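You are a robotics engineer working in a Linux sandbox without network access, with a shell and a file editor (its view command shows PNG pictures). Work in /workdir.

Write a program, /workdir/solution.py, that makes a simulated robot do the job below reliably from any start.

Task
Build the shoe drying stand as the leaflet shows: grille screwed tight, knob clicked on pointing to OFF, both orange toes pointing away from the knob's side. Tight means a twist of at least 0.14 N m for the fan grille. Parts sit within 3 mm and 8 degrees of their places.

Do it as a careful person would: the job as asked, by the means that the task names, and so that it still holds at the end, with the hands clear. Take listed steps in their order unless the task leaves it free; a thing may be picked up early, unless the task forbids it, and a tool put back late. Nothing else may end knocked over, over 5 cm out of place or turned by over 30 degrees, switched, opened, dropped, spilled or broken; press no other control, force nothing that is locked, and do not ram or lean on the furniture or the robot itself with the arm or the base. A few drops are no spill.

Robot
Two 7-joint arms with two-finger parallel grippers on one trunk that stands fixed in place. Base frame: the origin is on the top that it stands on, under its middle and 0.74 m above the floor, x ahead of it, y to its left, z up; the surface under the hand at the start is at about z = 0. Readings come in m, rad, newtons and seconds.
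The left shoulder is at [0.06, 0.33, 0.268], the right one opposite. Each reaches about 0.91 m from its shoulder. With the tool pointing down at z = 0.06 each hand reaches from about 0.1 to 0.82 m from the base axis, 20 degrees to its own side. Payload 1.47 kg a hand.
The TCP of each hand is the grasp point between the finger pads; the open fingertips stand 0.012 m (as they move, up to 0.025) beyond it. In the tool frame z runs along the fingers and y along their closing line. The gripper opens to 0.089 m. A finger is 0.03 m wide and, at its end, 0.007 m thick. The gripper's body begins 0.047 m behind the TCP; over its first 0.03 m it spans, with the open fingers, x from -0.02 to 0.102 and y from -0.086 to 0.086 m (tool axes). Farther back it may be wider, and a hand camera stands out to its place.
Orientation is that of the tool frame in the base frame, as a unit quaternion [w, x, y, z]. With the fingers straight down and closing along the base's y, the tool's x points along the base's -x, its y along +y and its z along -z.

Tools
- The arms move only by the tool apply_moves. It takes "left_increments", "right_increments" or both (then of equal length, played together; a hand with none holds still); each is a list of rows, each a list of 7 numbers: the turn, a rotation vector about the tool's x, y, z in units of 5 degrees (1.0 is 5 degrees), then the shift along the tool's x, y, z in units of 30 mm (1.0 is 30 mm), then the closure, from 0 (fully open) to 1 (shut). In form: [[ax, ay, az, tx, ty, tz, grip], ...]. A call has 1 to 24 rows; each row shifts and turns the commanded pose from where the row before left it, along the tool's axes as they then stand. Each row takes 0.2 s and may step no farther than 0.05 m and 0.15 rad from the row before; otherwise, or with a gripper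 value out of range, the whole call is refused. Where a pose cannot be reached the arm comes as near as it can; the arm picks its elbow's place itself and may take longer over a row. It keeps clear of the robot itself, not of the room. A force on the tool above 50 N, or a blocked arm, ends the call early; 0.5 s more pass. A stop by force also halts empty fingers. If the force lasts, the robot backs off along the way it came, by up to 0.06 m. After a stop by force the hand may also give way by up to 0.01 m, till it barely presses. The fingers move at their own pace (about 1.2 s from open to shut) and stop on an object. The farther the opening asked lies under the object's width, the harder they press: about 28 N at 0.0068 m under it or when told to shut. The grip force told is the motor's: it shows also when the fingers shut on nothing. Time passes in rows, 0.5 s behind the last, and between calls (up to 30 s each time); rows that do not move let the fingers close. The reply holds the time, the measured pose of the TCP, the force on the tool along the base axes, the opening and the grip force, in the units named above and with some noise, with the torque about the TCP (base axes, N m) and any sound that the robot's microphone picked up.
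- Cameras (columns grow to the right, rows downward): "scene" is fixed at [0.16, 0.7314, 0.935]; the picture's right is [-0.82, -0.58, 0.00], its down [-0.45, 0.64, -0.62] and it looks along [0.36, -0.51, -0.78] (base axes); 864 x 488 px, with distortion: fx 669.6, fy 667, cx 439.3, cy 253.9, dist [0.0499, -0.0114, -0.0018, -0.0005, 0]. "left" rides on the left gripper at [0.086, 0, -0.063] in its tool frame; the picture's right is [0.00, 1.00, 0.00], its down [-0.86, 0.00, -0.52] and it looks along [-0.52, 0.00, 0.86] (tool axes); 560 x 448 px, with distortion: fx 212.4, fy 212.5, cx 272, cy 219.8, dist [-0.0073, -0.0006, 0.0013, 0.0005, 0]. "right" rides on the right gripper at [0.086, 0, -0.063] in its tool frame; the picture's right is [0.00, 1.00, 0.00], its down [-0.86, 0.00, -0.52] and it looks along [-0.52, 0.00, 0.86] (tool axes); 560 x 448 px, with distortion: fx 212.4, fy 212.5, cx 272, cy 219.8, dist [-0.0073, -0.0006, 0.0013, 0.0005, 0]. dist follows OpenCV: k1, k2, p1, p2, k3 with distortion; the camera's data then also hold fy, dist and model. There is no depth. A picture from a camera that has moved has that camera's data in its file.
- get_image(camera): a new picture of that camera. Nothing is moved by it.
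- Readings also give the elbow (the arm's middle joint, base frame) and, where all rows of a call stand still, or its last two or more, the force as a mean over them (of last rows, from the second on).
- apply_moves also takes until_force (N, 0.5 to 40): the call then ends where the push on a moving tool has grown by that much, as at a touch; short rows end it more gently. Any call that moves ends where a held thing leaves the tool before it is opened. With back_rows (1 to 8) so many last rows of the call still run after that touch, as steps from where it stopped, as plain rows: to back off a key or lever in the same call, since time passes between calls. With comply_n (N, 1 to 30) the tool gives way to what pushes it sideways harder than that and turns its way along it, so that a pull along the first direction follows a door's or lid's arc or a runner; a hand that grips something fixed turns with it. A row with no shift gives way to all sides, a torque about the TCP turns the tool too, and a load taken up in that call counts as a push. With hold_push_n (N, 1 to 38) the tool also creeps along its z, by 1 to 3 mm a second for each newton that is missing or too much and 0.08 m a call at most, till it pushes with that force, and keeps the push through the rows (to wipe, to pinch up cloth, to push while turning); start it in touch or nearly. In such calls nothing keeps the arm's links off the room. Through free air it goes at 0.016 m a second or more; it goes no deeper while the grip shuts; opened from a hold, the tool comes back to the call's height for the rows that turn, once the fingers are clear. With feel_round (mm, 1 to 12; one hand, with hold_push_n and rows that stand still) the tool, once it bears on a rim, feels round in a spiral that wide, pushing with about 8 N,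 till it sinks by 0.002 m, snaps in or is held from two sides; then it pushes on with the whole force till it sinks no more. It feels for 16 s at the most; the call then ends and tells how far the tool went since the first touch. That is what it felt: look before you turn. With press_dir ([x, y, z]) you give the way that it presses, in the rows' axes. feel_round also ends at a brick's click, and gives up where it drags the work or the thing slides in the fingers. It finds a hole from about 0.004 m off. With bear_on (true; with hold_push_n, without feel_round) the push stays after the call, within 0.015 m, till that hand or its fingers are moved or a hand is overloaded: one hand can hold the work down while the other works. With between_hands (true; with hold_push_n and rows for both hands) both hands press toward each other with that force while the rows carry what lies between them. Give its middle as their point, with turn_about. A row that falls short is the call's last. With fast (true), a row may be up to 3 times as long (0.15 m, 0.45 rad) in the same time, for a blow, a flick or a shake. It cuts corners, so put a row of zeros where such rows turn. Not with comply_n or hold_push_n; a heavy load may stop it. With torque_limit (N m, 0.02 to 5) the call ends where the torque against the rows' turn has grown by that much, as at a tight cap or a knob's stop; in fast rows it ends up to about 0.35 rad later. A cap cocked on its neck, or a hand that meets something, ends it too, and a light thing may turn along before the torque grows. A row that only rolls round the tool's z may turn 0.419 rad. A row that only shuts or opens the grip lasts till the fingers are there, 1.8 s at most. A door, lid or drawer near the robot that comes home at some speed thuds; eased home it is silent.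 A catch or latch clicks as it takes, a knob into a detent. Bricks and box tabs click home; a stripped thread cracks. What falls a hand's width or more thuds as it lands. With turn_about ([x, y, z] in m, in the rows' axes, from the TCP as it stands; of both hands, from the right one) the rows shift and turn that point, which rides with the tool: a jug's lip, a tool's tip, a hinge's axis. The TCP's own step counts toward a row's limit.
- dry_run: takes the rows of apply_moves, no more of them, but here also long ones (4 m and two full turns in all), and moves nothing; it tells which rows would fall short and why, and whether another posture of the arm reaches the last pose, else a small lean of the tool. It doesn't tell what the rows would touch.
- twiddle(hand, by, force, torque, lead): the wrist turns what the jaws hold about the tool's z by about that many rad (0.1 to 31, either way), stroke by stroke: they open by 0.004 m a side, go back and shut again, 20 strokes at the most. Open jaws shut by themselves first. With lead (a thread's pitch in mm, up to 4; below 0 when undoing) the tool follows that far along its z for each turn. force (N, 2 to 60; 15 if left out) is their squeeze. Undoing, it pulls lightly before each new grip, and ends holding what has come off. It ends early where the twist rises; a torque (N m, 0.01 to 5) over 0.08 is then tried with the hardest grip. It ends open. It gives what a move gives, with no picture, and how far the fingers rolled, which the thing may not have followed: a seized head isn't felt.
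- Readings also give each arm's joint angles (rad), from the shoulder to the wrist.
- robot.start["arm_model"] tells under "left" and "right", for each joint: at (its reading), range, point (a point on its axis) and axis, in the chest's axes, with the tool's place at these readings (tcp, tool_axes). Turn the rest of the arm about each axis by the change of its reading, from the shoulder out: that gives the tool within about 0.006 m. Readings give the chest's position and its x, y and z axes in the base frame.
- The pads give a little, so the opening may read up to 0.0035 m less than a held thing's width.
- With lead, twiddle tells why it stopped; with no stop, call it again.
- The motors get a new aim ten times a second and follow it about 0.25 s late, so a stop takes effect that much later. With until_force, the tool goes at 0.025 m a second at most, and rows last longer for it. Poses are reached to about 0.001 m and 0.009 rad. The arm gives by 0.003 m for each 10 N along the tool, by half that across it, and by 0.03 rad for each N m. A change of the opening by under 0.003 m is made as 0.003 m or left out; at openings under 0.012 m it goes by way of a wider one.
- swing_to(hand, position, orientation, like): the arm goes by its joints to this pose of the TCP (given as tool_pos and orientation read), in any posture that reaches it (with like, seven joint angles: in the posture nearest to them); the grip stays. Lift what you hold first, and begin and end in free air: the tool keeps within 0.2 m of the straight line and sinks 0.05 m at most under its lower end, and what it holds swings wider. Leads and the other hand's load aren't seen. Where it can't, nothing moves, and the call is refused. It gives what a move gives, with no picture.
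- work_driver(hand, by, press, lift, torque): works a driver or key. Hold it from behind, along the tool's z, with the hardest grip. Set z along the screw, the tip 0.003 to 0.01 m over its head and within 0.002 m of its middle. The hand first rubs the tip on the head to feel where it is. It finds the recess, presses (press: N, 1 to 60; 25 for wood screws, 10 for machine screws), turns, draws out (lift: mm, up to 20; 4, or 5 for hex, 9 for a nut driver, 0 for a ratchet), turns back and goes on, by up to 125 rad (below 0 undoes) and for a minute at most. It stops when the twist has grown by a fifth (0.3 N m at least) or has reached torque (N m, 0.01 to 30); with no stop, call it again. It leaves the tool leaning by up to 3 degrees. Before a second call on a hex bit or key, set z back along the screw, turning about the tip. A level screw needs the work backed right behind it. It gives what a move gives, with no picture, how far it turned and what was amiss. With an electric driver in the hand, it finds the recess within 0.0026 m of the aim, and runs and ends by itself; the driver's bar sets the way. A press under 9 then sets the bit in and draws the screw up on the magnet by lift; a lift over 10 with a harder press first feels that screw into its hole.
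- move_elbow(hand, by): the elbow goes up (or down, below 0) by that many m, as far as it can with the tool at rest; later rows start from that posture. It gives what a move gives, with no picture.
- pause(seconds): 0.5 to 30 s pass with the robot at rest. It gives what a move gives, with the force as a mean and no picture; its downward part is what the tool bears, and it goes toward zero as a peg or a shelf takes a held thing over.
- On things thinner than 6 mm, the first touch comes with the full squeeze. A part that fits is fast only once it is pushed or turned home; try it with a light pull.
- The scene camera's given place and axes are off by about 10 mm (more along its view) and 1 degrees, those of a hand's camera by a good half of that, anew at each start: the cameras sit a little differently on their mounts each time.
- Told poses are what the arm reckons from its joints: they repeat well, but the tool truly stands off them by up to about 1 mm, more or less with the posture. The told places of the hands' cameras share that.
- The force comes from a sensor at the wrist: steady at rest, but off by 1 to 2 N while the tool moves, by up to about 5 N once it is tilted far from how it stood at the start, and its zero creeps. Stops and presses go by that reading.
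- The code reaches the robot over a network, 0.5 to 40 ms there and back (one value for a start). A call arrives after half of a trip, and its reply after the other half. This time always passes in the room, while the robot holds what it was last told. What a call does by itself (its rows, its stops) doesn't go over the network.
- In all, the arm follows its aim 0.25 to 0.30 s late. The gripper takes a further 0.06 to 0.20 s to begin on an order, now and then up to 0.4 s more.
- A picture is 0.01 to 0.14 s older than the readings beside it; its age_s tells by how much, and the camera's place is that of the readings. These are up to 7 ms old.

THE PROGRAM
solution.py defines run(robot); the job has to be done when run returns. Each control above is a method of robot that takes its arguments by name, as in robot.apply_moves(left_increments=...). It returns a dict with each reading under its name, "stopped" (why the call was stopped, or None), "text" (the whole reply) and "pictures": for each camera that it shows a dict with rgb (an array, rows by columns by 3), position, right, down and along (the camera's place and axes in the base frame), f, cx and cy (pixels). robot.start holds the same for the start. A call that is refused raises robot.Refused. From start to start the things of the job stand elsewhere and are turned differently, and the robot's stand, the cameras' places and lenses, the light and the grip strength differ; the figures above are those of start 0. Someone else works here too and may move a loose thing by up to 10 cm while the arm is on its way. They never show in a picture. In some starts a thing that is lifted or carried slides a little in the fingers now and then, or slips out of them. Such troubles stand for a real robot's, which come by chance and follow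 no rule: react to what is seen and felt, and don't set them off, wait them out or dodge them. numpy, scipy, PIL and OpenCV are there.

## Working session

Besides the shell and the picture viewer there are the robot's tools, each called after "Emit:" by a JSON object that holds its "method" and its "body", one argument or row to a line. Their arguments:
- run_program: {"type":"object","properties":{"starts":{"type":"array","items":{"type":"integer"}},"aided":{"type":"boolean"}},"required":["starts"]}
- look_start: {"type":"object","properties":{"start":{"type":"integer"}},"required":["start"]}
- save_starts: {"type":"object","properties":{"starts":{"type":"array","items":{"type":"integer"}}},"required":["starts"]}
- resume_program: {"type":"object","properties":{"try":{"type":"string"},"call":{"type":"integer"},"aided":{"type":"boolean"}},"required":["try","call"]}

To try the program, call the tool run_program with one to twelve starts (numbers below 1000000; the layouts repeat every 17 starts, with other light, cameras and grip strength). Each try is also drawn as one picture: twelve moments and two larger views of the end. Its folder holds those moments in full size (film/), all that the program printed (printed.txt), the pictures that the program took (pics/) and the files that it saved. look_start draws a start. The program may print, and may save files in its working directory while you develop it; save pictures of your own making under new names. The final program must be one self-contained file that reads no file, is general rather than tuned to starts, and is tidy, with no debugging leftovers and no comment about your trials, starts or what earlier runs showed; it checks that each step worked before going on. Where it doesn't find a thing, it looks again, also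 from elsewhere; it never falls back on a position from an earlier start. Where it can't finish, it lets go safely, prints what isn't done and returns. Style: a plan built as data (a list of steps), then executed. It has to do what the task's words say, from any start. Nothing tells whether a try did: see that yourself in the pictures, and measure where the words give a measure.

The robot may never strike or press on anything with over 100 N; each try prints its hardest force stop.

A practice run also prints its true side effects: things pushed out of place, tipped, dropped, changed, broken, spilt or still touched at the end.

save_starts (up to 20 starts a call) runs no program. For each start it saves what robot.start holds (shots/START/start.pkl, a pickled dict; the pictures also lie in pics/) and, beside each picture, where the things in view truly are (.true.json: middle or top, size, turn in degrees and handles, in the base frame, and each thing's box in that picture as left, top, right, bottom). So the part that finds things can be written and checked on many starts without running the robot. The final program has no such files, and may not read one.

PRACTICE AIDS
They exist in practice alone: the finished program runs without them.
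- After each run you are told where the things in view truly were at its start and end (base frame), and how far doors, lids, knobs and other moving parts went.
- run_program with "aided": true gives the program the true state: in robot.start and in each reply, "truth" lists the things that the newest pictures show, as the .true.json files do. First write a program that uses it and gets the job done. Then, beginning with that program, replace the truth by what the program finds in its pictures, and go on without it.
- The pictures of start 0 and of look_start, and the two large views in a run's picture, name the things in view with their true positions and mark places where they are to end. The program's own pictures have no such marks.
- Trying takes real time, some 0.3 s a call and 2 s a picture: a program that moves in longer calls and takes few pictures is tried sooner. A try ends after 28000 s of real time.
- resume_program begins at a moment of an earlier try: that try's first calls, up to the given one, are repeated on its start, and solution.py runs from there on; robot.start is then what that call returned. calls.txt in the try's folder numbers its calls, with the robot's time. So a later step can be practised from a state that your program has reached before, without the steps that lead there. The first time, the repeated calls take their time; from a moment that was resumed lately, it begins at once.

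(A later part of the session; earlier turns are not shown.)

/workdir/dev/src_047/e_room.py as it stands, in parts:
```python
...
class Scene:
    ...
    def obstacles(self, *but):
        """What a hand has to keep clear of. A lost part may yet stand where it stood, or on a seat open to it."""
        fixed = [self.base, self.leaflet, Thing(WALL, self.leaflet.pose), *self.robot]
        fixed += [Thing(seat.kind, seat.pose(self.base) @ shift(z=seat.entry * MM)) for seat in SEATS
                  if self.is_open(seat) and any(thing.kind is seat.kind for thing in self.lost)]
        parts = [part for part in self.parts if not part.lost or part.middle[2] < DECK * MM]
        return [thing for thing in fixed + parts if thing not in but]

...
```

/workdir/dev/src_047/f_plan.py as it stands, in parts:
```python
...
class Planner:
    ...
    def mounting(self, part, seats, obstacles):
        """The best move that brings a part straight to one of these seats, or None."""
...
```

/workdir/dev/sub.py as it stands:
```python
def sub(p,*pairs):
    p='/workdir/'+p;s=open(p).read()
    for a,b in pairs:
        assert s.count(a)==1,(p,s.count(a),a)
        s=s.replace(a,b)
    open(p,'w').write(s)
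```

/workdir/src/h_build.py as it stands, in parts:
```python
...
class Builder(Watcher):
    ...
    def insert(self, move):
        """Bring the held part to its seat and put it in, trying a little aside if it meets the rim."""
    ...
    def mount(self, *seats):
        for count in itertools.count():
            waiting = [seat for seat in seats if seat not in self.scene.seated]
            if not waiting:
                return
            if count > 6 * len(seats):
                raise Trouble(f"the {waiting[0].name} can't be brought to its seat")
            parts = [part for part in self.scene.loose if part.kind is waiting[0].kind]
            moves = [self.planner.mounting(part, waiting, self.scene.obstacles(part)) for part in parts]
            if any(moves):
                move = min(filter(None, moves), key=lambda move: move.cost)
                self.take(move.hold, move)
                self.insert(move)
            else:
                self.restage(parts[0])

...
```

```bash
cd /workdir; cat src/f_plan.py src/e_rummage.py
```

```text
# ---------------------------------------------------------------- planning moves

HOVER = 0.025           # the gap left before the last, guarded way down
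CRUISE = 0.118          # nothing is carried across the table lower than this
DROP = 0.005            # how far above the table a thing may be let go
MOST_LEAN = 66          # degrees, of the tool from straight down
CROWDING = np.array([np.inf, 3, 1.2, 0.5, 0.15, 0])     # the cost of keeping only so many margins
DOWN = np.array([0, 0, -1.0])


@dataclass(eq=False)
class Hold:
    """A way to take a thing."""
    arm: Arm
    thing: Thing
    width: float            # of the thing between the pads
    opening: float          # of the fingers on their way down
    tool: np.ndarray        # the tool's pose
    grip: np.ndarray        # the thing's pose in the tool's frame once the fingers have shut
    cost: float
    bias: np.ndarray = field(default_factory=lambda: np.eye(4))     # from there to where the camera sees the thing
    setbacks: int = 0       # how often there has been trouble with the thing in the hand

    @property
    def hover(self):
        lowest = apply(self.tool, self.arm.cloud(self.opening))[:, 2].min()
        return self.arm.within_reach(self.arm.polar(self.tool), self.thing.top - lowest + HOVER)

    @property
    def slipped(self):
        return self.arm.opening < self.width - 0.004

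    @property
    def cloud(self):
        return np.vstack([self.arm.cloud(self.width), apply(self.grip, self.thing.kind.shape.cloud)])


@dataclass(eq=False)
class Move:
    """A thing is taken by a hold and brought to a goal, which may be a seat."""
    hold: Hold
    goal: np.ndarray
    cost: float
    seat: Seat = None
    angle: float = 0        # by which the thing is turned in the seat

    @property
    def tool(self):
        return self.goal @ inverse(self.hold.grip)

    @property
    def hover(self):
        arm = self.hold.arm
        return arm.within_reach(arm.polar(self.tool), HOVER + (self.seat.entry * MM if self.seat else 0.01))


def spare_reach(arm, polar, rise):
    """How far within the arm's reach these poses stay while they rise by so much."""
    ranges = [arm.radius_range(polar + np.eye(6)[HEIGHT] * height) for height in (0, rise)]
    return np.min([[polar[..., RADIUS] - least, most - polar[..., RADIUS]] for least, most in ranges], axis=(0, 1))


def strain(arm, polar, rise):
    """How awkward these poses are for the arm; infinite for those that it can't take."""
    spare, roll, lean = spare_reach(arm, polar, rise), abs(polar[:, ROLL]), np.hypot(polar[:, 3], polar[:, 4])
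    azimuth = np.radians(arm.side * polar[:, AZIMUTH])
    from_other_arm = np.hypot(polar[:, RADIUS] * np.cos(azimuth),
                              polar[:, RADIUS] * np.sin(azimuth) + 2 * abs(arm.shoulder[1]))
    cost = (0.7 * np.exp(-abs(spare) / 0.02) + (roll / 165) ** 4 + (lean / 50) ** 2 + (polar[:, 3] / 50) ** 2
            + 8 * np.maximum(0.36 - from_other_arm, 0))
    return np.where((spare > 0) & (roll + lean / 3 < 160) & (abs(polar[:, AZIMUTH]) < 110), cost, np.inf)


def upright_at(arm, places):
    """Polar poses with the tool straight down at these places."""
    x, y, z = np.moveaxis(places - arm.shoulder * [1, 1, 0], -1, 0)
    return np.stack([np.hypot(x, y), np.degrees(np.arctan2(y, x)), z, 0 * z, 0 * z, 0 * z], -1)


def route(arm, start, goal, cloud, relief):
    """Legs that lead up, across and down to a polar pose, clear of everything; None if there are none."""
    ends = np.array([start, goal])
    at_ends = relief.margins_kept(arm, ends, cloud).clip(max=2)
    level = np.array([1, 0.007, 0, 0.002, 0.002, 0.002])       # metres of sideways travel for each polar unit
    lowest = np.array([apply(pose, cloud)[:, 2].min() for pose in arm.poses(ends)])
    least = (ends[:, HEIGHT] + np.maximum(CRUISE - lowest, 0)).max()
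    heights = np.arange(least, max(least, 0.42) + 0.01, 0.03)
    leans = (1, 0) if abs(ends[:, 3:5]).max() > 5 else (1,)
    for lean, height, inward in itertools.product(leans, heights, (1, 0.8, 0.6)):
        up, over = arm.within_reach(ends, height - ends[:, HEIGHT])
        drawn_in = arm.within_reach(np.array([up, over]) * [inward, 1, 1, lean, lean, 1])
        legs = [arm.leg(a, b) for a, b in itertools.pairwise([start, up, *drawn_in, over, goal])
                if abs(a - b) @ level + abs(a - b)[HEIGHT] > 0.002] or [goal[None]]
        way = np.vstack(legs)
        needs = (at_ends + abs(way[:, None] - ends) @ level // 0.03).min(1).clip(max=4)
        if (relief.margins_kept(arm, way, cloud) >= needs).all():
            return legs
    return None


def closing_lines(thing, axes):
    """The directions, not far from level, along which a pinch can be taken."""
    if axes != "round":
        lines = [thing.pose[:3, "xyz".index(axis)] for axis in axes]
    elif abs(thing.pose[2, 2]) > 0.98:
        lines = circle(1, 0, steps=24)[:12]
    else:
        lines = [unit(np.cross(thing.pose[:3, 2], DOWN))]
    return [sign * line for line in lines if abs(line[2]) < 0.72 for sign in (1, -1)]


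def closing_along(line):
    """The tool's turn in which it closes along a line and points as far down as it can."""
    side = unit(np.cross(line, DOWN))
    return frame(np.c_[side, line, np.cross(side, line)])


def fit_for(holds, rest):
    """Those of the holds that can put their thing into a rest, each with the thing's pose there; the best first."""
    result = []
    for hold in holds:
        kind = hold.thing.kind
        poses = rest @ kind.turns
        pose = poses[(poses @ inverse(hold.grip))[:, 2, 2].argmin()]
        tool = pose @ inverse(hold.grip)
        lean = np.degrees(np.arccos(np.clip(-tool[2, 2], -1, 1)))
        if lean < MOST_LEAN and apply(tool, hold.arm.cloud(hold.opening))[:, 2].min() > 0.002 - DROP:
            result.append((hold.cost + (lean / 50) ** 2, hold, shift(*-apply(pose, kind.shape.middle)[:2]) @ pose))
    return [(hold, pose) for _, hold, pose in sorted(result, key=lambda entry: entry[0])]


class Planner:
    """Chooses arms, holds and places."""

    def __init__(self, arms, scene):
        self.arms, self.scene = arms, scene
        self.shunned = collections.defaultdict(list)

    def shun(self, arm, tool, for_good=False):
        """From now on prefer other poses to this one, or rule it out."""
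        self.shunned[arm].append((arm.polar(tool), for_good))

    @contextlib.contextmanager
    def trying(self, arm, tool, for_good=False):
        """Shun a pose if it leads to trouble."""
        try:
            yield
        except Trouble:
            self.shun(arm, tool, for_good)
            raise

    def rate(self, arm, tools, opening, relief, rise, raised=0.0):
        polar = arm.polar(np.reshape(tools, (-1, 4, 4)))
        cost = strain(arm, polar, rise)
        for failed, for_good in self.shunned[arm]:
            nearness = np.exp(-((polar - failed) / [0.05, 6, 0.03, 25, 25, 50]) ** 2)
            cost += 0.5 * nearness[:, :3].prod(1) + 2 * nearness.prod(1)
            cost[for_good & (nearness.prod(1) > 0.9)] = np.inf
        fine = np.isfinite(cost)
        if fine.any():
            cost[fine] += CROWDING[relief.margins_kept(arm, arm.within_reach(polar[fine], raised), arm.cloud(opening))]
        return cost

    def holds(self, thing, relief, plain):
        """The ways to take a thing, the best first. Plain ones come from straight above and serve for mounting.
        Others may lean, or meet the thing askew; it then may turn as the fingers shut."""
        own, result = Relief([thing]), []
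        stances = [(0, 0)] if plain else [(lean, share * (0.007 + 0.008 * min(abs(lean) / 40, 1)))
                                          for lean in range(-60, 61, 10) for share in (0, 0.5, 1)]
        for rank, (axes, point, width) in enumerate(thing.kind.pinches[:1 if plain else None]):
            pad = shift(*apply(thing.pose, np.array(point) * MM))
            lifts = np.array([shift(z=up) @ pad for _, up in stances])
            leans = np.array([turn("y", lean) @ shift(z=(10 - fingertip(width)) * MM) for lean, _ in stances])
            firm = np.array([axes != "round" or up < 0.6 * width * MM for _, up in stances])
            twists = [0] if plain or axes == "round" or not thing.upright else [0, 15, -15, 30, -30]
            for line, twist, arm in itertools.product(closing_lines(thing, axes), twists, self.arms):
                askew = abs(twist) + np.degrees(np.arcsin(abs(line[2])))
                opening = min((width + 14 + 0.7 * askew) * MM, FULL_OPENING)
                squares = lifts @ closing_along(line) @ leans
                tools = lifts @ turn("z", twist) @ closing_along(unit(line * [1, 1, 0])) @ leans
                costs = self.rate(arm, tools, opening, relief, 0.02) + rank + askew / 10 + abs(twist) / 10
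                clear = firm & (own.margins_kept(arm, arm.polar(tools), arm.cloud(opening)) > 0)
                result += [Hold(arm, thing, width * MM, opening, tools[i], inverse(squares[i]) @ thing.pose,
                                costs[i] + 60 * stances[i][1]) for i in np.flatnonzero(clear & np.isfinite(costs))]
        return sorted(result, key=lambda hold: hold.cost)

    def pressings(self, part, place, leans):
        """The ways to bring the shut fingertips just over a place on top of a part, the best first."""
        relief, target, result = Relief(self.scene.obstacles(part)), np.r_[place[:2], part.top + 0.008], []
        for arm in self.arms:
            tools = arm.poses(upright_at(arm, target) + [(0, 0, 0, 0, lean, roll) for lean in leans
                                                         for roll in range(-150, 151, 30)])
            for tool in tools:
                points = apply(tool, arm.cloud(0))
                tool[:3, 3] += target - points[points[:, 2] < points[:, 2].min() + 0.002].mean(0)
            result += [Hold(arm, part, 0, 0, tool, inverse(tool) @ part.pose, cost)
                       for tool, cost in zip(tools, self.rate(arm, tools, 0, relief, 0.02)) if cost < np.inf]
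        return sorted(result, key=lambda hold: hold.cost)

    def nudging(self, part):
        """The best move that draws a part toward open table under the shut fingertips, or None."""
        obstacles, moves = self.scene.obstacles(part), []
        relief, shares = Relief(obstacles), np.linspace(0.2, 1, 5)
        places, costs = self.spots(part, obstacles)
        holds = self.pressings(part, part.middle, (0, -20, -40, -55, 25))[:24]

        def onward(offset):
            return (costs + 20 * np.linalg.norm(places - part.middle - offset, axis=1)).min(initial=99)

        for offset in [*circle(0.08, 0, steps=16), *circle(0.04, 0, steps=16)]:
            points = apply(part.pose, part.kind.shape.inner) + (offset * shares[:, None])[:, None]
            cells = cell_of(points)
            free = (points[..., 2] + 0.006 > relief.heights[cells][..., 0]).all() and self.scene.table[cells].all()
            for hold in holds if free and onward(offset) < onward(0) - 0.15 else []:
                tools = [shift(*offset * share) @ hold.tool for share in shares]
                cost = onward(offset) + hold.cost + self.rate(hold.arm, tools, 0, relief, 0.02).max()
                moves.append(Move(hold, shift(*offset) @ part.pose, cost))
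        return min((move for move in moves if move.cost < np.inf), key=lambda move: move.cost, default=None)

    @staticmethod
    def can_be_done(move, relief):
        """Whether there are ways to the thing and from there to its goal."""
        hold, arm = move.hold, move.hold.arm
        start = arm.polar(hold.tool)
        lifted = arm.within_reach(start, 0.02)
        return (relief.margins_kept(arm, arm.leg(start, hold.hover, 0.01), arm.cloud(hold.opening)).min() > 0
                and route(arm, lifted, move.hover, hold.cloud, relief) is not None
                and route(arm, arm.station(*AHEAD), hold.hover, arm.cloud(hold.opening), relief) is not None)

    def mounting(self, part, seats, obstacles):
        """The best move that brings a part straight to one of these seats, or None."""
        relief, moves = Relief(obstacles), []
        holds = self.holds(part, relief, plain=True) if part.upright else []
        for seat, arm in itertools.product(seats, self.arms):
            trials = [Move(hold, seat.pose(self.scene.base) @ turn("z", angle), hold.cost, seat, angle)
                      for hold in holds if hold.arm is arm for angle in range(0, 360, part.kind.period or 45)]
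            if trials:
                costs = self.rate(arm, [trial.tool for trial in trials], trials[0].hold.width + 0.006, relief,
                                  seat.entry * MM + 0.01, raised=0.012)
                moves += [replace(trial, cost=trial.cost + cost) for trial, cost in zip(trials, costs) if cost < np.inf]
        moves.sort(key=lambda move: move.cost)
        return next((move for move in moves[:6] if self.can_be_done(move, relief)), None)

    def spots(self, part, obstacles):
        """Free places on the table and their costs: roomy ones that both arms reach are best."""
        free = self.scene.table & (Relief(obstacles).heights[..., 0] < 0.003)
        places = block(np.arange(0.15, 0.8, 0.025), np.arange(-0.6, 0.6, 0.025), [0])
        room = cv2.distanceTransform(free, cv2.DIST_L2, 5)[cell_of(places)] * CELL
        costs = (25 * np.maximum(0.1 - room, 0) + 20 * np.maximum(0.12 - beside(self.scene.base.pose, places), 0)
                 + np.linalg.norm(places - part.middle, axis=1))
        for arm in self.arms:
            costs += 2 * np.minimum(strain(arm, upright_at(arm, places + [0, 0, 0.06]), 0.1), 0.7)
        return places[room > 0.05], costs[room > 0.05]

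    def puttings(self, hold, rest, spots, relief):
        """For each way that a thing can be turned, the best move that sets it down on a free place; the best first."""
        (places, place_costs), moves = spots, []
        shifts = np.reshape([shift(*place) for place in places], (-1, 4, 4))
        for angle in range(0, 360, 30):
            goals = shifts @ turn("z", angle) @ rest
            tools = goals @ inverse(hold.grip)
            polar, costs = hold.arm.polar(tools), place_costs + hold.cost
            if rest[2, 2] < 0.98:       # to be righted later, a thing had best lie in line with the arm
                costs += 2 * np.sin(np.radians(polar[:, ROLL])) ** 2 + 10 * abs(polar[:, RADIUS] - 0.48)
            best = np.argsort(costs + strain(hold.arm, polar, 0.04))[:20]
            costs = costs[best] + self.rate(hold.arm, tools[best], hold.opening, relief, 0.04, raised=DROP)
            moves += [Move(hold, goals[best[i]], costs[i]) for i in np.argsort(costs)[:1] if costs[i] < np.inf]
        return sorted(moves, key=lambda move: move.cost)

    def restaging(self, part, keep_clear=()):
        """The best move that stands a part where it can be mounted from; failing that, one that stands it
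        anywhere; failing that, one that lays it where it can be righted; failing that, None."""
        obstacles, (upright, *lying) = self.scene.obstacles(part), part.kind.rests
        relief, spots = Relief(obstacles), self.spots(part, [*obstacles, *keep_clear])
        holds = self.holds(part, relief, plain=False)

        def moves_to(rest, holds_at_once):
            options = fit_for(holds, rest)[:36]
            for first in range(0, len(options), holds_at_once):
                moves = [move for hold, pose in options[first:first + holds_at_once]
                         for move in self.puttings(hold, pose, spots, relief)]
                moves.sort(key=lambda move: move.cost)
                yield from (move for move in moves[:24] if self.can_be_done(move, relief))

        seats = [seat for seat in SEATS if seat.kind is part.kind and seat not in self.scene.seated]
        standing = list(itertools.islice(moves_to(upright, 9), 24 if part.upright else 1))
        ready = (move for move in standing if self.mounting(Thing(part.kind, move.goal), seats, obstacles))
        halfway = (move for rest in lying if not part.upright for move in itertools.islice(moves_to(rest, 1), 24)
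                   if fit_for(self.holds(Thing(part.kind, move.goal), relief, plain=False), upright))
        return next(itertools.chain(ready, standing, halfway), None)

    def seats_in_reach(self, offsets):
        """For each shift of the base, by how much the worst seat is within the reach of an arm."""
        spares = []
        for seat in SEATS:
            _, (*_, height), width = seat.kind.pinches[0]
            places = apply(seat.pose(self.scene.base), [0, 0, (height + fingertip(width) - 10) * MM]) + offsets
            spares.append(np.max([spare_reach(arm, upright_at(arm, places), seat.entry * MM + HOVER)
                                  for arm in self.arms], axis=0))
        return np.min(spares, axis=0)

    def lane(self):
        """The shift that brings all seats within reach past the fewest parts, and those parts."""
        scene = self.scene
        offsets = block(np.arange(-0.36, 0.2, 0.01), np.arange(-0.3, 0.3, 0.01), [0])
        offsets = offsets[self.seats_in_reach(offsets) > 0.02]
        corners = apply(scene.base.pose, block((-0.17, 0.17), (-0.09, 0.09), [0]))
        foot = apply(scene.leaflet.pose, block(np.linspace(-0.21, 0.21, 15), (0, 0.07, 0.14), [0]))

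        def passed_at(points):
            return np.min([beside(scene.base.pose, points - offsets[:, None] * share)
                           for share in np.linspace(0.2, 1, 9)], axis=0).min(1)

        in_lane = np.array([passed_at(apply(part.pose, part.kind.shape.points[::4])) < 0.02 for part in scene.loose])
        fine = scene.table[cell_of(corners + offsets[:, None])].all(1) & (passed_at(foot) > 0.02)
        costs = np.linalg.norm(offsets, axis=1) + 0.03 * in_lane.sum(0) - passed_at(foot).clip(max=0.08)
        if not fine.any():
            raise Trouble("there is no place for the base within reach")
        best = np.where(fine, costs, np.inf).argmin()
        return offsets[best], [part for part, flags in zip(scene.loose, in_lane) if flags[best]]

    def dragging(self, offset):
        """The best move that draws the base by so much, or None."""
        base = self.scene.base
        relief, moves = Relief(self.scene.obstacles(base)), []
        for hold in self.holds(base, relief, plain=False)[:40]:
            tools = [shift(*offset * share) @ hold.tool for share in (0.3, 0.6, 1)]
            cost = hold.cost + self.rate(hold.arm, tools, hold.opening, relief, 0.04).max()
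            moves += [Move(hold, shift(*offset) @ base.pose, cost)] if cost < np.inf else []
        return min(moves, key=lambda move: move.cost, default=None)


def beside(base_pose, points):
    """How far these points lie beside the base."""
    return np.linalg.norm(np.maximum(abs(apply(inverse(base_pose), points)[..., :2]) - (0.16, 0.08), 0), axis=-1)


# ---------------------------------------------------------------- finding a part that has fallen

def disc(radius):
    return cv2.getStructuringElement(cv2.MORPH_ELLIPSE, (2 * radius + 1,) * 2)


def come_to_rest(thing):
    """The thing put just into one of its rests on the table or the deck, if it is that near to one; else None."""
    for rest, level in itertools.product(thing.kind.rests, (0, DECK * MM)):
        pose = max(shift(z=level) @ rest @ thing.kind.turns, key=lambda pose: pose[2, :3] @ thing.pose[2, :3])
        pose = turn("z", heading(thing.pose @ inverse(pose))) @ pose
        offset = thing.middle - apply(pose, thing.kind.shape.middle)
        if pose[2, :3] @ thing.pose[2, :3] > 0.98 and abs(offset[2]) < 0.01:
            return Thing(thing.kind, shift(*offset[:2]) @ pose)
    return None


class Rummage(Volume):
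    """The search for a part that may lie anyhow, on the table, on the base or against something."""

    def __init__(self, kind, views, scene):
        self.kind, self.known, self.table = kind, scene.known(), scene.table
        super().__init__(views, self.known, WORK_AREA, 0.004)
        self.ground = Relief(self.known).heights[..., 0]
        colour = "pale" if kind.colour in ("grey", "white") else kind.colour
        self.decks = {view: self.paint_deck(view, scene.base.pose, scene.known(scene.base), colour) for view in views}
        self.colour = np.dstack([self.layer(height, colour) for height in np.arange(0, 0.2, self.cell)])

    @staticmethod
    def paint_deck(view, base_pose, others, colour):
        """The glossy deck is as pale as some parts, so on it these are told by their edges."""
        deck = 1 - view.uncovered([Thing(BARE_DECK, base_pose)])
        bare = view.uncovered([Thing(FITTINGS, base_pose), *others])
        slopes = cv2.morphologyEx(cv2.GaussianBlur(view.channels[..., 0], (0, 0), 1), cv2.MORPH_GRADIENT, disc(1))
        edgy = cv2.erode(cv2.dilate((slopes > 14) & cv2.erode(deck & bare, disc(4)), disc(24)), disc(18))
        shown = edgy if colour == "pale" else view.colours[colour] & view.uncovered(others)
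        return deck * view.uncovered([other for other in others if other.top > 0.1]) * (1 + shown)

    def paint(self, view, mask, height, colour):
        return np.maximum(super().paint(view, mask, height, colour), self.decks[view] * (height > DECK * MM))

    def patches(self):
        """The places near the cameras where most of the part's colour is left over."""
        places = np.moveaxis(np.indices(self.counts), 0, -1) * self.cell + self.corner
        above = np.arange(self.colour.shape[2]) * self.cell - self.ground[cell_of(places)][..., None]
        scores = (ndimage.gaussian_filter(self.colour, 2.5) * (abs(above - 0.01) < 0.035)).max(2)
        eyes = np.array([view.pose[:2, 3] for view in self.views])
        near = (np.linalg.norm(places[:, :, None] - eyes, axis=3) < 0.3).sum(2) > 1
        remoteness = ((places - eyes.mean(0)) ** 2).sum(2) / (25 * eyes.var(0).sum() + 0.02)
        scores *= near * self.table[cell_of(places)] / (1 + remoteness)
        return [np.r_[places[at], 0] for at in summits(scores, 4, 12) if scores[at] > 0.3]

    def lay(self, rotation, place):
        """The part turned so and laid near a place on whatever is there, and how well the colours fit it.
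        A place above the table is taken as it is."""
        shape = self.kind.shape
        if place[2] > 0:
            return Thing(self.kind, frame(rotation, place) @ shift(*-shape.middle)), 1.0
        outer = (shape.cloud[::4] - shape.middle) @ rotation.T
        outer -= 0.004 * unit(outer)
        places = place + block(range(-11, 12), range(-11, 12), [0]) * self.cell
        places[:, 2] = (self.ground[cell_of(places[:, None] + outer)] - outer[:, 2]).max(1)
        inner = places[:, None] + (shape.inner - shape.middle) @ rotation.T - [*self.corner, 0]
        scores = ndimage.map_coordinates(self.colour, inner.T / self.cell, order=0).mean(0)
        return Thing(self.kind, frame(rotation, places[scores.argmax()]) @ shift(*-shape.middle)), scores.max()

    def merit(self, thing, views):
        """How clearly more of its edges are borne out than would be by chance; less if it is sunk or afloat."""
        share, count = support(thing, views, self.known)
        points = apply(thing.pose, self.kind.shape.inner)
        depths = np.min([other.kind.shape.distance(apply(inverse(other.pose), points)) for other in self.known], axis=0)
        depths = np.minimum(depths, points[:, 2])
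        return (share - 0.3 - (depths < 0).mean() / 2 - 10 * max(depths.min() - 0.012, 0)) * np.sqrt(count)

    def explain(self, place):
        """The poses that might account for a patch, each with its merit."""
        kind = self.kind
        tilts = kind.rests + [turn("x", tilt) @ turn("z", angle) for tilt in range(15, 180, 15)
                              for angle in np.arange(0, kind.period or 1, 18 / np.sin(np.radians(tilt)))]
        laid = [self.lay((turn("z", yaw) @ tilt)[:3, :3], place) for tilt in tilts for yaw in range(0, 360, 15)]
        likeliest, best = max(laid, key=lambda entry: entry[1])
        views = best_views(likeliest, self.views, self.known, 4)
        if len(views) < 2:
            return
        blurs = [max(1, round(0.003 / view.pixel_size(likeliest.middle))) for view in views]
        offsets = block(range(-3, 4), range(-3, 4), (-1, 0, 1)) * 0.003
        near = [other for other in self.known if np.linalg.norm(other.middle - place) < other.kind.shape.radius + 0.12]
        scores = np.reshape([slide(trial, views, blurs, near, offsets) if score > 0.65 * best else 0
                             for trial, score in laid], (len(tilts), -1))
        scores *= scores == ndimage.maximum_filter1d(scores + 0, 5, mode="wrap")
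        for row in range(len(kind.rests)):
            scores[row, np.argsort(scores[row])[-2:]] *= 10
        for index in np.argsort(-scores.ravel())[:min(2 * len(kind.rests) + 10, np.count_nonzero(scores))]:
            trial = laid[index][0]
            rough = come_to_rest(trial)
            fit([trial], views, near, (8, 6, 5, 4, 3, 2.5), doubt=ANYHOW, pivot=shift(*trial.middle))
            yield 0.8 * self.merit(trial, views), trial
            for resting in filter(None, [rough, come_to_rest(trial)]):
                fit([resting], views, near, (6, 4, 3, 2.5))
                yield self.merit(resting, views), resting

    def sweep(self, place):
        """The rests on the table round a place, each with its merit. These are found by their edges alone,
        since in some light a part has the colour of the table."""
        offsets = block(range(-16, 17), range(-16, 17), [0]) * 0.003
        for rest in self.kind.rests:
            centred = Thing(self.kind, shift(*(place - apply(rest, self.kind.shape.middle))[:2]) @ rest)
            views = best_views(centred, self.views, [], 4)
            blurs = [max(1, round(0.003 / view.pixel_size(place))) for view in views]
            trials = [turned(centred, yaw) for yaw in range(0, 360, 15) if len(views) > 1]
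            for trial in sorted(trials, key=lambda trial: -slide(trial, views, blurs, [], offsets))[:3]:
                fit([trial], views, self.known, (8, 6, 4, 3, 2.5))
                if sum(view.sees(trial.middle, self.known)[0] for view in views) > 1:
                    yield 0.8 * self.merit(trial, views), trial

    def find(self, part):
        """The pose that a part most likely has now, or None if it is not to be seen."""
        unmoved = Thing(part.kind, part.pose)
        views = best_views(unmoved, self.views, self.known, 4)
        fit([unmoved], views, self.known, (6, 4, 3, 2.5))
        findings = [(2.2, None), (1.3 * self.merit(unmoved, views), unmoved)]
        places = self.patches() + [part.middle] * bool(part.middle[2] > DECK * MM)
        for number, (method, place) in enumerate(itertools.product((self.explain, self.sweep), places)):
            if number == 0 or max(merit for merit, _ in findings) < 5:
                findings += method(place)
        found = max(findings, key=lambda finding: finding[0])[1]
        if found and part.kind is FILTER and found.pose[2, 2] < -0.1:       # it is the same either way up
            return found.pose @ shift(*2 * FILTER.shape.middle) @ FLIP
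        return found and found.pose
```

```bash
cd /workdir; python - <<'EOF'
import sys;sys.path.insert(0,'dev')
from sub import sub
sub('src/h_build.py',('''            parts = [part for part in self.scene.loose if part.kind is waiting[0].kind]
            moves = [self.planner.mounting(part, waiting, self.scene.obstacles(part)) for part in parts]
''','''            parts = [part for part in self.scene.loose if part.kind is waiting[0].kind]
            parts = [part for part in parts if not part.upright] or parts       # a fallen one may be in the way
            moves = [self.planner.mounting(part, waiting, self.scene.obstacles(part)) for part in parts]
'''))
EOF
cat dev/inject.py; dev/build.sh inject "DROPS=3;CHANCE=.3;NEAR=(-.03,.25);KINDS=None;SEED=11"
```

```text
# practice only: open the fingers somewhere on the way
import os as _os
_rng=None; _left=[DROPS]
_follow=Arm.follow; _carry=Builder.carry; _plan={}
def _carry2(s,move):
    global _rng
    if _rng is None: _rng=np.random.default_rng(int(abs(s.scene.base.pose[0,3])*1e6)+SEED)
    _plan.clear()
    if move.seat and _left[0]>0 and _rng.random()<CHANCE and (KINDS is None or move.seat.kind.name in KINDS):
        _plan.update(b=s,arm=move.hold.arm,near=_rng.uniform(*NEAR),skip=_rng.integers(0,3),move=move)
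    try: return _carry(s,move)
    finally: _plan.clear()
def _follow2(s,waypoints,**o):
    if _plan and _plan['arm'] is s and len(waypoints)>2 and np.ptp(s.poses(waypoints)[:,:2,3],axis=0).max()>.03:
        P=s.poses(waypoints); k=np.flatnonzero(beside(_plan['b'].scene.base.pose,P[:,:3,3])<=max(_plan['near'],0))
        if len(k):
            k=min(k[0]+(_plan['skip'] if _plan['near']<=0 else 0),len(P)-1,20); rows=s.rows(list(P[:k+1])); w=_plan['move'].hold.width
            c=float(1-(w+.008)/FULL_OPENING)
            for r in rows[-2:]: r[6]=c
            s.play(rows+[[0.]*6+[c]]); s.stand(1); _left[0]-=1
            _tr('### DROP',_plan['move'].seat.name,'at',apply(inverse(_plan['b'].scene.base.pose),s.pose[:3,3]).round(3)); print('drop',_plan['move'].seat.name,end=': '); _plan.clear()
            raise Trouble('injected')
    return _follow(s,waypoints,**o)
Builder.carry=_carry2; Arm.follow=_follow2
_update=Watcher.update; _U=[]
def _update2(s,place):
    sc=s.scene; before=[(t.kind.name,t.pose,t.lost) for t in sc.things]; seated=[(SEATS.index(k),sc.things.index(p)) for k,p in sc.seated.items()]
    res=_update(s,place)
    _U.append(dict(before=before,seated=seated,after=[(t.pose,t.lost) for t in sc.things],pics=list(range(_rec.pics-3,_rec.pics+1)),table=np.packbits(sc.table)))
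    _pk.dump(_U,open('updates.pkl','wb'))
    for t,(n,p,l) in zip(sc.things,before):
        if t.lost: _tr(f'   U{len(_U)-1} still lost',n)
        elif l or gap(p,t.pose)[0]>.004: _tr(f'   U{len(_U)-1} found',n,'in base',apply(inverse(sc.base.pose),t.middle).round(3),'tilt',round(np.degrees(np.arccos(np.clip(t.pose[2,2],-1,1)))),_err(t))
    return res
Watcher.update=_update2
2487 solution.py
```

Emit:
{"method": "run_program", "body": {
  "starts": [154,155,156,157,158,159],
  "aided": true
}}

```text
start 154: the program ran to its end; ended at 1464 s after 753 calls; force stops 0; side effects: none; picture: runs/049_start154/film.png
truly, at the start (base frame, m): drying stand base middle [0.564, -0.054, 0.039], turned -91.0 degrees; long air duct middle [0.597, 0.277, 0.048], turned -13.0 degrees; long air duct middle [0.329, -0.096, 0.048], turned 147.0 degrees; long air duct middle [0.607, 0.366, 0.048], turned -63.0 degrees; long air duct middle [0.613, -0.374, 0.048], turned 39.0 degrees; short air duct middle [0.52, 0.186, 0.036], turned -15.0 degrees; shoe nozzle middle [0.383, 0.008, 0.029], turned 1.0 degrees; glove paddle middle [0.507, 0.296, 0.04], turned -89.0 degrees; short air duct middle [0.431, -0.462, 0.036], turned -151.0 degrees; shoe nozzle middle [0.39, -0.25, 0.029], turned -86.0 degrees; glove paddle middle [0.654, -0.284, 0.04], turned 70.0 degrees; fan wheel middle [0.756, -0.114, 0.017], turned 122.0 degrees; odor filter middle [0.621, 0.184, 0.023], turned 147.0 degrees; fan grille middle [0.406, 0.266, 0.011], turned 110.0 degrees; timer knob middle [0.501, -0.356, 0.009], turned 128.0 degrees
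truly, at the end (base frame, m): drying stand base middle [0.564, -0.054, 0.039], turned -91.0 degrees; long air duct middle [0.611, 0.008, 0.1], turned -1.0 degrees; long air duct middle [0.521, -0.183, 0.1], turned -1.0 degrees; long air duct middle [0.526, 0.077, 0.1], turned -91.0 degrees; long air duct middle [0.608, -0.117, 0.1], turned -1.0 degrees; short air duct middle [0.61, 0.007, 0.168], turned -1.0 degrees; shoe nozzle middle [0.622, -0.117, 0.216], turned -92.0 degrees; glove paddle middle [0.526, 0.077, 0.172], turned -91.0 degrees; short air duct middle [0.608, -0.117, 0.168], turned -92.0 degrees; shoe nozzle middle [0.624, 0.007, 0.216], turned -91.0 degrees; glove paddle middle [0.52, -0.183, 0.172], turned 89.0 degrees; fan wheel middle [0.531, -0.053, 0.069], turned 117.0 degrees; odor filter middle [0.529, 0.018, 0.075], turned 89.0 degrees; fan grille middle [0.532, -0.053, 0.082], turned 24.0 degrees; timer knob middle [0.517, -0.123, 0.061], turned -90.0 degrees
drop knob: Trouble at 'set the knob on its shaft': injected
drop front long duct: Trouble at 'put the long ducts on the base': injected
Trouble at 'put the nozzles on the short ducts, toes away from the knob's side': the nozzle is not where it was
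drop nozzle: Trouble at 'put the nozzles on the short ducts, toes away from the knob's side': injected
The stand is built.
CHECK worst 1.8 mm 1 deg
elbow 0.34 t=1464 cpu 290s calls 752 pics 138

start 155: the program ran to its end; ended at 1457 s after 822 calls; force stops 0; side effects: none; picture: runs/049_start155/film.png
truly, at the start (base frame, m): drying stand base middle [0.606, -0.025, 0.039], turned -88.0 degrees; long air duct middle [0.565, 0.358, 0.048], turned 48.0 degrees; long air duct middle [0.778, -0.128, 0.048], turned -165.0 degrees; long air duct middle [0.337, 0.296, 0.048], turned 44.0 degrees; long air duct middle [0.642, -0.24, 0.048], turned -127.0 degrees; short air duct middle [0.728, 0.25, 0.036], turned -154.0 degrees; shoe nozzle middle [0.615, 0.244, 0.029], turned -100.0 degrees; glove paddle middle [0.389, 0.148, 0.04], turned 16.0 degrees; short air duct middle [0.703, -0.413, 0.036], turned -41.0 degrees; shoe nozzle middle [0.563, -0.267, 0.029], turned -166.0 degrees; glove paddle middle [0.36, -0.326, 0.04], turned 77.0 degrees; fan wheel middle [0.442, 0.069, 0.017], turned -108.0 degrees; odor filter middle [0.626, -0.339, 0.023], turned -105.0 degrees; fan grille middle [0.288, -0.074, 0.011], turned 149.0 degrees; timer knob middle [0.47, -0.05, 0.009], turned 98.0 degrees
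truly, at the end (base frame, m): drying stand base middle [0.584, -0.027, 0.039], turned -89.0 degrees; long air duct middle [0.541, 0.102, 0.1], turned 91.0 degrees; long air duct middle [0.547, -0.158, 0.1], turned 1.0 degrees; long air duct middle [0.629, 0.036, 0.1], turned 91.0 degrees; long air duct middle [0.631, -0.088, 0.1], turned -179.0 degrees; short air duct middle [0.628, 0.036, 0.168], turned -89.0 degrees; shoe nozzle middle [0.642, 0.037, 0.216], turned -88.0 degrees; glove paddle middle [0.546, -0.158, 0.172], turned 91.0 degrees; short air duct middle [0.632, -0.088, 0.168], turned 1.0 degrees; glove paddle middle [0.541, 0.101, 0.172], turned 91.0 degrees; odor filter middle [0.547, 0.044, 0.075], turned -89.0 degrees; fan grille middle [0.552, -0.028, 0.082], turned -56.0 degrees; timer knob middle [0.541, -0.098, 0.061], turned -90.0 degrees
drop fan wheel: Trouble at 'put the fan wheel on its pin': injected
drop grille: Trouble at 'set the grille on the housing': injected
Trouble at 'set the grille on the housing': the grille is not where it was
drop front long duct: Trouble at 'put the long ducts on the base': injected
Trouble at 'put the paddles on the front long ducts': the base is not where it was
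The stand is built.
CHECK worst 1.5 mm 1 deg
elbow 0.40 t=1456 cpu 145s calls 821 pics 153

start 156: the program ran to its end; ended at 1375 s after 760 calls; force stops 0; side effects: none; picture: runs/049_start156/film.png
truly, at the start (base frame, m): drying stand base middle [0.49, 0.05, 0.039], turned -90.0 degrees; long air duct middle [0.66, -0.021, 0.048], turned -147.0 degrees; long air duct middle [0.471, -0.164, 0.048], turned -87.0 degrees; long air duct middle [0.351, 0.2, 0.048], turned 124.0 degrees; long air duct middle [0.346, -0.033, 0.048], turned 80.0 degrees; short air duct middle [0.305, 0.325, 0.036], turned -13.0 degrees; shoe nozzle middle [0.222, 0.135, 0.029], turned -157.0 degrees; glove paddle middle [0.551, 0.44, 0.04], turned -171.0 degrees; short air duct middle [0.467, -0.25, 0.036], turned 173.0 degrees; shoe nozzle middle [0.72, -0.14, 0.029], turned -26.0 degrees; glove paddle middle [0.617, -0.131, 0.04], turned -151.0 degrees; fan wheel middle [0.326, 0.397, 0.017], turned -64.0 degrees; odor filter middle [0.256, -0.195, 0.023], turned 58.0 degrees; fan grille middle [0.445, 0.356, 0.011], turned 115.0 degrees; timer knob middle [0.324, -0.307, 0.009], turned 16.0 degrees
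truly, at the end (base frame, m): drying stand base middle [0.489, 0.05, 0.039], turned -91.0 degrees; long air duct middle [0.534, -0.012, 0.1], turned 180.0 degrees; long air duct middle [0.535, 0.112, 0.1], turned -1.0 degrees; long air duct middle [0.45, 0.181, 0.1], turned 90.0 degrees; long air duct middle [0.447, -0.079, 0.1], turned 0.0 degrees; short air duct middle [0.536, 0.113, 0.168], turned -1.0 degrees; shoe nozzle middle [0.55, 0.113, 0.216], turned -90.0 degrees; glove paddle middle [0.447, -0.079, 0.172], turned 90.0 degrees; short air duct middle [0.534, -0.012, 0.168], turned 180.0 degrees; shoe nozzle middle [0.548, -0.012, 0.216], turned -90.0 degrees; glove paddle middle [0.449, 0.18, 0.172], turned -90.0 degrees; fan wheel middle [0.457, 0.051, 0.069], turned -167.0 degrees; odor filter middle [0.454, 0.122, 0.075], turned -90.0 degrees; fan grille middle [0.457, 0.051, 0.082], turned 73.0 degrees; timer knob middle [0.443, -0.019, 0.061], turned -92.0 degrees
drop filter: Trouble at 'put the filter in its slot': injected
drop filter: Trouble at 'put the filter in its slot': injected
drop filter: Trouble at 'put the filter in its slot': injected
The stand is built.
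CHECK worst 2.4 mm 180 deg; filter [ 0.6 -0.3 -0. ] yaw 1 tilt 180; paddle [ 0.7 -2.3 -0. ] yaw 1 tilt 0
elbow 0.40 t=1375 cpu 146s calls 759 pics 137

start 157: the program ran to its end; ended at 1440 s after 827 calls; force stops 0; side effects: none; picture: runs/049_start157/film.png
truly, at the start (base frame, m): drying stand base middle [0.748, -0.189, 0.039], turned -132.0 degrees; long air duct middle [0.319, 0.074, 0.048], turned -1.0 degrees; long air duct middle [0.5, 0.046, 0.048], turned 155.0 degrees; long air duct middle [0.507, 0.223, 0.048], turned -5.0 degrees; long air duct middle [0.423, -0.169, 0.048], turned 132.0 degrees; short air duct middle [0.443, 0.096, 0.036], turned -177.0 degrees; shoe nozzle middle [0.54, 0.363, 0.029], turned -93.0 degrees; glove paddle middle [0.701, 0.189, 0.04], turned -128.0 degrees; short air duct middle [0.466, -0.361, 0.036], turned 124.0 degrees; shoe nozzle middle [0.516, -0.025, 0.029], turned 119.0 degrees; glove paddle middle [0.502, -0.178, 0.04], turned 5.0 degrees; fan wheel middle [0.356, -0.053, 0.017], turned 5.0 degrees; odor filter middle [0.42, -0.293, 0.023], turned -125.0 degrees; fan grille middle [0.324, -0.14, 0.011], turned 107.0 degrees; timer knob middle [0.464, 0.152, 0.009], turned 52.0 degrees
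truly, at the end (base frame, m): drying stand base middle [0.616, -0.195, 0.039], turned -122.0 degrees; long air duct middle [0.622, -0.273, 0.1], turned -122.0 degrees; long air duct middle [0.649, -0.064, 0.1], turned -122.0 degrees; long air duct middle [0.687, -0.167, 0.1], turned -32.0 degrees; long air duct middle [0.513, -0.285, 0.1], turned 58.0 degrees; short air duct middle [0.621, -0.273, 0.168], turned 58.0 degrees; shoe nozzle middle [0.698, -0.175, 0.216], turned -122.0 degrees; glove paddle middle [0.649, -0.064, 0.172], turned -122.0 degrees; short air duct middle [0.686, -0.167, 0.168], turned -122.0 degrees; shoe nozzle middle [0.633, -0.281, 0.216], turned -122.0 degrees; glove paddle middle [0.512, -0.285, 0.172], turned 58.0 degrees; odor filter middle [0.623, -0.116, 0.075], turned -122.0 degrees; fan grille middle [0.588, -0.179, 0.082], turned -121.0 degrees; timer knob middle [0.541, -0.231, 0.061], turned -123.0 degrees
drop grille: Trouble at 'set the grille on the housing': injected
drop front long duct: Trouble at 'put the long ducts on the base': injected
drop short duct: Trouble at 'put the short ducts on the rear long ducts': injected
The stand is built.
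CHECK worst 2.1 mm 1 deg
elbow 0.35 t=1440 cpu 166s calls 826 pics 171

start 158: the program ran to its end; ended at 1462 s after 824 calls; force stops 0; side effects: none; picture: runs/049_start158/film.png
truly, at the start (base frame, m): drying stand base middle [0.587, 0.062, 0.039], turned -89.0 degrees; long air duct middle [0.727, 0.343, 0.048], turned 166.0 degrees; long air duct middle [0.726, -0.099, 0.048], turned -117.0 degrees; long air duct middle [0.733, 0.075, 0.048], turned -47.0 degrees; long air duct middle [0.451, -0.126, 0.048], turned -4.0 degrees; short air duct middle [0.408, 0.435, 0.036], turned 138.0 degrees; shoe nozzle middle [0.439, -0.028, 0.029], turned 53.0 degrees; glove paddle middle [0.536, 0.289, 0.04], turned -155.0 degrees; short air duct middle [0.766, -0.376, 0.036], turned 62.0 degrees; shoe nozzle middle [0.757, -0.209, 0.029], turned -60.0 degrees; glove paddle middle [0.505, -0.273, 0.04], turned -45.0 degrees; fan wheel middle [0.402, 0.253, 0.017], turned 22.0 degrees; odor filter middle [0.303, -0.022, 0.023], turned -45.0 degrees; fan grille middle [0.43, -0.192, 0.011], turned 88.0 degrees; timer knob middle [0.416, 0.141, 0.009], turned -173.0 degrees
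truly, at the end (base frame, m): drying stand base middle [0.596, -0.019, 0.039], turned -86.0 degrees; long air duct middle [0.637, 0.045, 0.1], turned 94.0 degrees; long air duct middle [0.646, -0.078, 0.1], turned -86.0 degrees; long air duct middle [0.547, 0.108, 0.1], turned -86.0 degrees; long air duct middle [0.564, -0.152, 0.1], turned 4.0 degrees; short air duct middle [0.637, 0.045, 0.168], turned 94.0 degrees; shoe nozzle middle [0.66, -0.077, 0.216], turned -86.0 degrees; glove paddle middle [0.546, 0.108, 0.172], turned 94.0 degrees; short air duct middle [0.646, -0.078, 0.168], turned 94.0 degrees; shoe nozzle middle [0.651, 0.046, 0.216], turned -86.0 degrees; glove paddle middle [0.564, -0.152, 0.172], turned 94.0 degrees; fan wheel middle [0.564, -0.022, 0.069], turned 175.0 degrees; odor filter middle [0.554, 0.05, 0.075], turned -86.0 degrees; fan grille middle [0.564, -0.022, 0.082], turned 131.0 degrees; timer knob middle [0.556, -0.092, 0.061], turned -85.0 degrees
drop fan wheel: Trouble at 'put the fan wheel on its pin': injected
Trouble at 'lay out the parts that are hard to get at': the base is not where it was
drop filter: Trouble at 'put the filter in its slot': injected
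drop front long duct: Trouble at 'put the long ducts on the base': injected
Trouble at 'put the nozzles on the short ducts, toes away from the knob's side': the base is not where it was
The stand is built.
CHECK worst 1.3 mm 1 deg
elbow 0.35 t=1462 cpu 149s calls 823 pics 157

start 159: the program ran to its end; ended at 956 s after 587 calls; force stops 0; side effects: none; picture: runs/049_start159/film.png
truly, at the start (base frame, m): drying stand base middle [0.612, 0.025, 0.039], turned -93.0 degrees; long air duct middle [0.504, 0.296, 0.048], turned 66.0 degrees; long air duct middle [0.779, -0.304, 0.048], turned 145.0 degrees; long air duct middle [0.356, 0.315, 0.048], turned 51.0 degrees; long air duct middle [0.859, -0.156, 0.048], turned -134.0 degrees; short air duct middle [0.453, 0.364, 0.036], turned 159.0 degrees; shoe nozzle middle [0.476, 0.153, 0.029], turned 21.0 degrees; glove paddle middle [0.655, 0.343, 0.04], turned 175.0 degrees; short air duct middle [0.807, -0.033, 0.036], turned 153.0 degrees; shoe nozzle middle [0.409, -0.225, 0.029], turned -82.0 degrees; glove paddle middle [0.683, -0.198, 0.04], turned -154.0 degrees; fan wheel middle [0.759, 0.142, 0.017], turned 41.0 degrees; odor filter middle [0.59, -0.288, 0.023], turned 122.0 degrees; fan grille middle [0.405, 0.03, 0.011], turned 74.0 degrees; timer knob middle [0.414, -0.09, 0.009], turned 171.0 degrees
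truly, at the end (base frame, m): drying stand base middle [0.591, 0.019, 0.039], turned -92.0 degrees; long air duct middle [0.556, 0.151, 0.1], turned 88.0 degrees; long air duct middle [0.635, -0.045, 0.1], turned 178.0 degrees; long air duct middle [0.639, 0.079, 0.1], turned 88.0 degrees; long air duct middle [0.546, -0.11, 0.1], turned 178.0 degrees; short air duct middle [0.639, 0.08, 0.168], turned 178.0 degrees; shoe nozzle middle [0.653, 0.079, 0.216], turned -92.0 degrees; glove paddle middle [0.555, 0.151, 0.172], turned 88.0 degrees; short air duct middle [0.634, -0.045, 0.168], turned -2.0 degrees; shoe nozzle middle [0.648, -0.045, 0.216], turned -92.0 degrees; glove paddle middle [0.546, -0.11, 0.172], turned -92.0 degrees; fan wheel middle [0.559, 0.02, 0.069], turned 40.0 degrees; odor filter middle [0.558, 0.092, 0.076], turned 88.0 degrees; fan grille middle [0.559, 0.02, 0.082], turned 122.0 degrees; timer knob middle [0.544, -0.049, 0.061], turned -94.0 degrees
The stand is built.
CHECK worst 1.1 mm 2 deg
elbow 0.32 t=956 cpu 47s calls 586 pics 105
```

```bash
cd /workdir; grep -n "TAKE.*filter" -A4 runs/049_start156/trace.txt | grep -v "#[0-9]* [lr] " | cut -c1-170; grep -n "gauge filter" runs/049_start156/trace.txt
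```

```text
46:TAKE #161 t=299.9 filter right [  0.24  34.66   0.05  -0.     0.   -66.58] cost 0.2
47-    held p33 w=0.0119 err=[-0.1  1.5 -0. ] yaw=0.1 tilt=0 grip [ 0.4 -0.2 53.2]
48-  INSERT filter [  0.6   49.11   0.11   0.06   0.1  -49.44] home z=0.1052
50-### DROP filter at [ 0.219 -0.205  0.171]
--
56:TAKE #189 t=336.7 filter right [ 0.22 33.03  0.03 -0.57  9.98  3.26] cost 1.6
57-  SWING right [1.227, -0.087, -0.995, 1.656, -0.079, 1.532, -2.037]
58-     -> [0.25, -0.049, -0.075, 1.66, 0.0, 1.527, -2.093] [  0.46   9.97   0.38   0.09  -0.07 119.97]
59-    held p38 w=0.05 err=[0.2 0.  0. ] yaw=39.4 tilt=90 grip [33.1  0.  15.9]
60-  SETDOWN [ 0.4  61.89  0.03  0.33  9.99 -1.89]
--
67:TAKE #223 t=410.1 filter right [  0.38  61.91   0.03  -1.9  -49.96  -2.17] cost 3.4
68-  SWING right [-0.208, -0.042, 0.37, 1.649, 0.014, 1.534, 0.019]
69-     -> [0.15, -0.044, 0.024, 1.656, 0.0, 1.532, 0.033] [ 0.46  9.97  0.38  0.01  0.11 -1.94]
70-    held p44 w=0.05 err=[0.1 2.  0. ] yaw=-64.1 tilt=90 grip [ 9.1  0.  46.8]
71-  SETDOWN [  0.38  64.91   0.04  22.89  32.8  -34.91]
--
78:TAKE #260 t=491.9 filter left [  0.36 -66.94   0.05  -0.    -0.     6.97] cost 0.0
79-    held p51 w=0.0119 err=[ 0.2  0.6 -0. ] yaw=-0.6 tilt=0 grip [ 0.1 -0.2 53. ]
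80-  INSERT filter [  0.44 -27.65   0.1   -0.06  -0.1   27.32] home z=0.1050
82-### DROP filter at [ 0.05  -0.259  0.17 ]
--
86:TAKE #284 t=534.4 filter right [ 0.34 55.14  0.02  0.   -0.   90.57] cost 1.3
87-  SWING right [0.281, -0.042, -0.103, 1.648, -0.007, 1.536, 0.618]
88-     -> [0.279, -0.049, -0.103, 1.658, -0.005, 1.531, 0.62] [  0.46   9.94   0.38  -0.04  -0.11 -35.23]
89-    held p56 w=0.05 err=[1.2 0.8 0. ] yaw=66.3 tilt=90 grip [32.  -0.  16.1]
90-  SETDOWN [ 0.48 -2.38  0.02 -0.   -0.    2.38]
--
95:TAKE #315 t=605.7 filter right [  0.47  -2.45   0.03   2.36 -49.94   2.71] cost 3.4
96-    held p62 w=0.05 err=[1.5 0.8 0. ] yaw=-66.1 tilt=90 grip [ 9.1  0.  46.8]
97-  SETDOWN [  0.38  64.91   0.04  22.89  32.8  -34.91]
98-    regauge p63 sup=0.62 SLID [ 0.2 -0.   1.8 -0.  -1.   0. ] err=[-2.3 -0.4 -0.3] yaw=-0.2 tilt=180
--
104:TAKE #349 t=678.1 filter left [  0.36 -66.54   0.05  -0.    -0.     6.33] cost 0.0
105-  SWING left [-1.223, -0.187, 1.267, 1.653, 0.18, 1.546, 1.957]
106-     -> [0.091, -0.052, 0.082, 1.665, 0.003, 1.524, 2.094] [  0.46 -10.05   0.38   0.11  -0.3  120.16]
107-    held p69 w=0.0119 err=[-0.4  1.2  0. ] yaw=-0.3 tilt=179 grip [ 0.  -0.1 52.8]
108-  INSERT filter [  0.44 -27.63   0.1   -0.1    0.06  27.3 ] home z=0.1048
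--
114:TAKE #375 t=728.2 filter left [  0.34 -66.99   0.02  -0.     0.   -60.48] cost 1.2
115-    held p74 w=0.05 err=[-0.1  0.6  0. ] yaw=-62.2 tilt=90 grip [-32.    0.   16.1]
116-  SETDOWN [  0.38 -63.37   0.02  -0.    -0.     3.37]
117-    regauge p75 sup=0.70 SLID [ 0.1 -0.   1.2  0.   0.6  0. ] err=[-0.2 -0.2  0.6] yaw=65.9 tilt=90
--
123:TAKE #406 t=793.8 filter left [  0.38 -63.15   0.03  -1.88  29.94   3.59] cost 2.3
124-  SWING left [0.237, -0.049, -0.058, 1.658, -0.007, 1.529, 0.066]
125-     -> [0.237, -0.051, -0.059, 1.663, -0.005, 1.525, 0.066] [  0.46 -10.     0.38   0.25  -0.2    3.58]
126-    held p80 w=0.05 err=[0.1 0.1 0. ] yaw=24.8 tilt=90 grip [-21.2   0.   39.9]
127-  SETDOWN [  0.41 -68.3    0.04   8.66 -59.37   8.3 ]
--
136:TAKE #444 t=876.6 filter left [  0.44 -67.75   0.05  -0.     0.   -82.06] cost 0.5
137-  SWING left [0.161, -0.042, 0.009, 1.646, 0.005, 1.532, 0.133]
138-     -> [0.161, -0.047, 0.01, 1.658, 0.005, 1.531, 0.138] [  0.46 -10.01   0.38  -0.23  -0.04   8.07]
139-    held p87 w=0.0119 err=[ 0.6 -0.3  0. ] yaw=-0.4 tilt=180 grip [-0.1  0.  53.4]
140-  INSERT filter [  0.44 -27.61   0.11  -0.09  -0.14  27.28] home z=0.1054
144:    gauge filter p89 0.3 sup=0.56 err=[-0.9  0.9  0.3] yaw=1.0 tilt=180
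146:    gauge filter p93 0.3 sup=0.78 err=[-0.1  0.9  0.3] yaw=-0.3 tilt=180
229:    gauge filter p137 0.5 sup=0.70 err=[-0.7  1.4  0.5] yaw=-0.3 tilt=180
```

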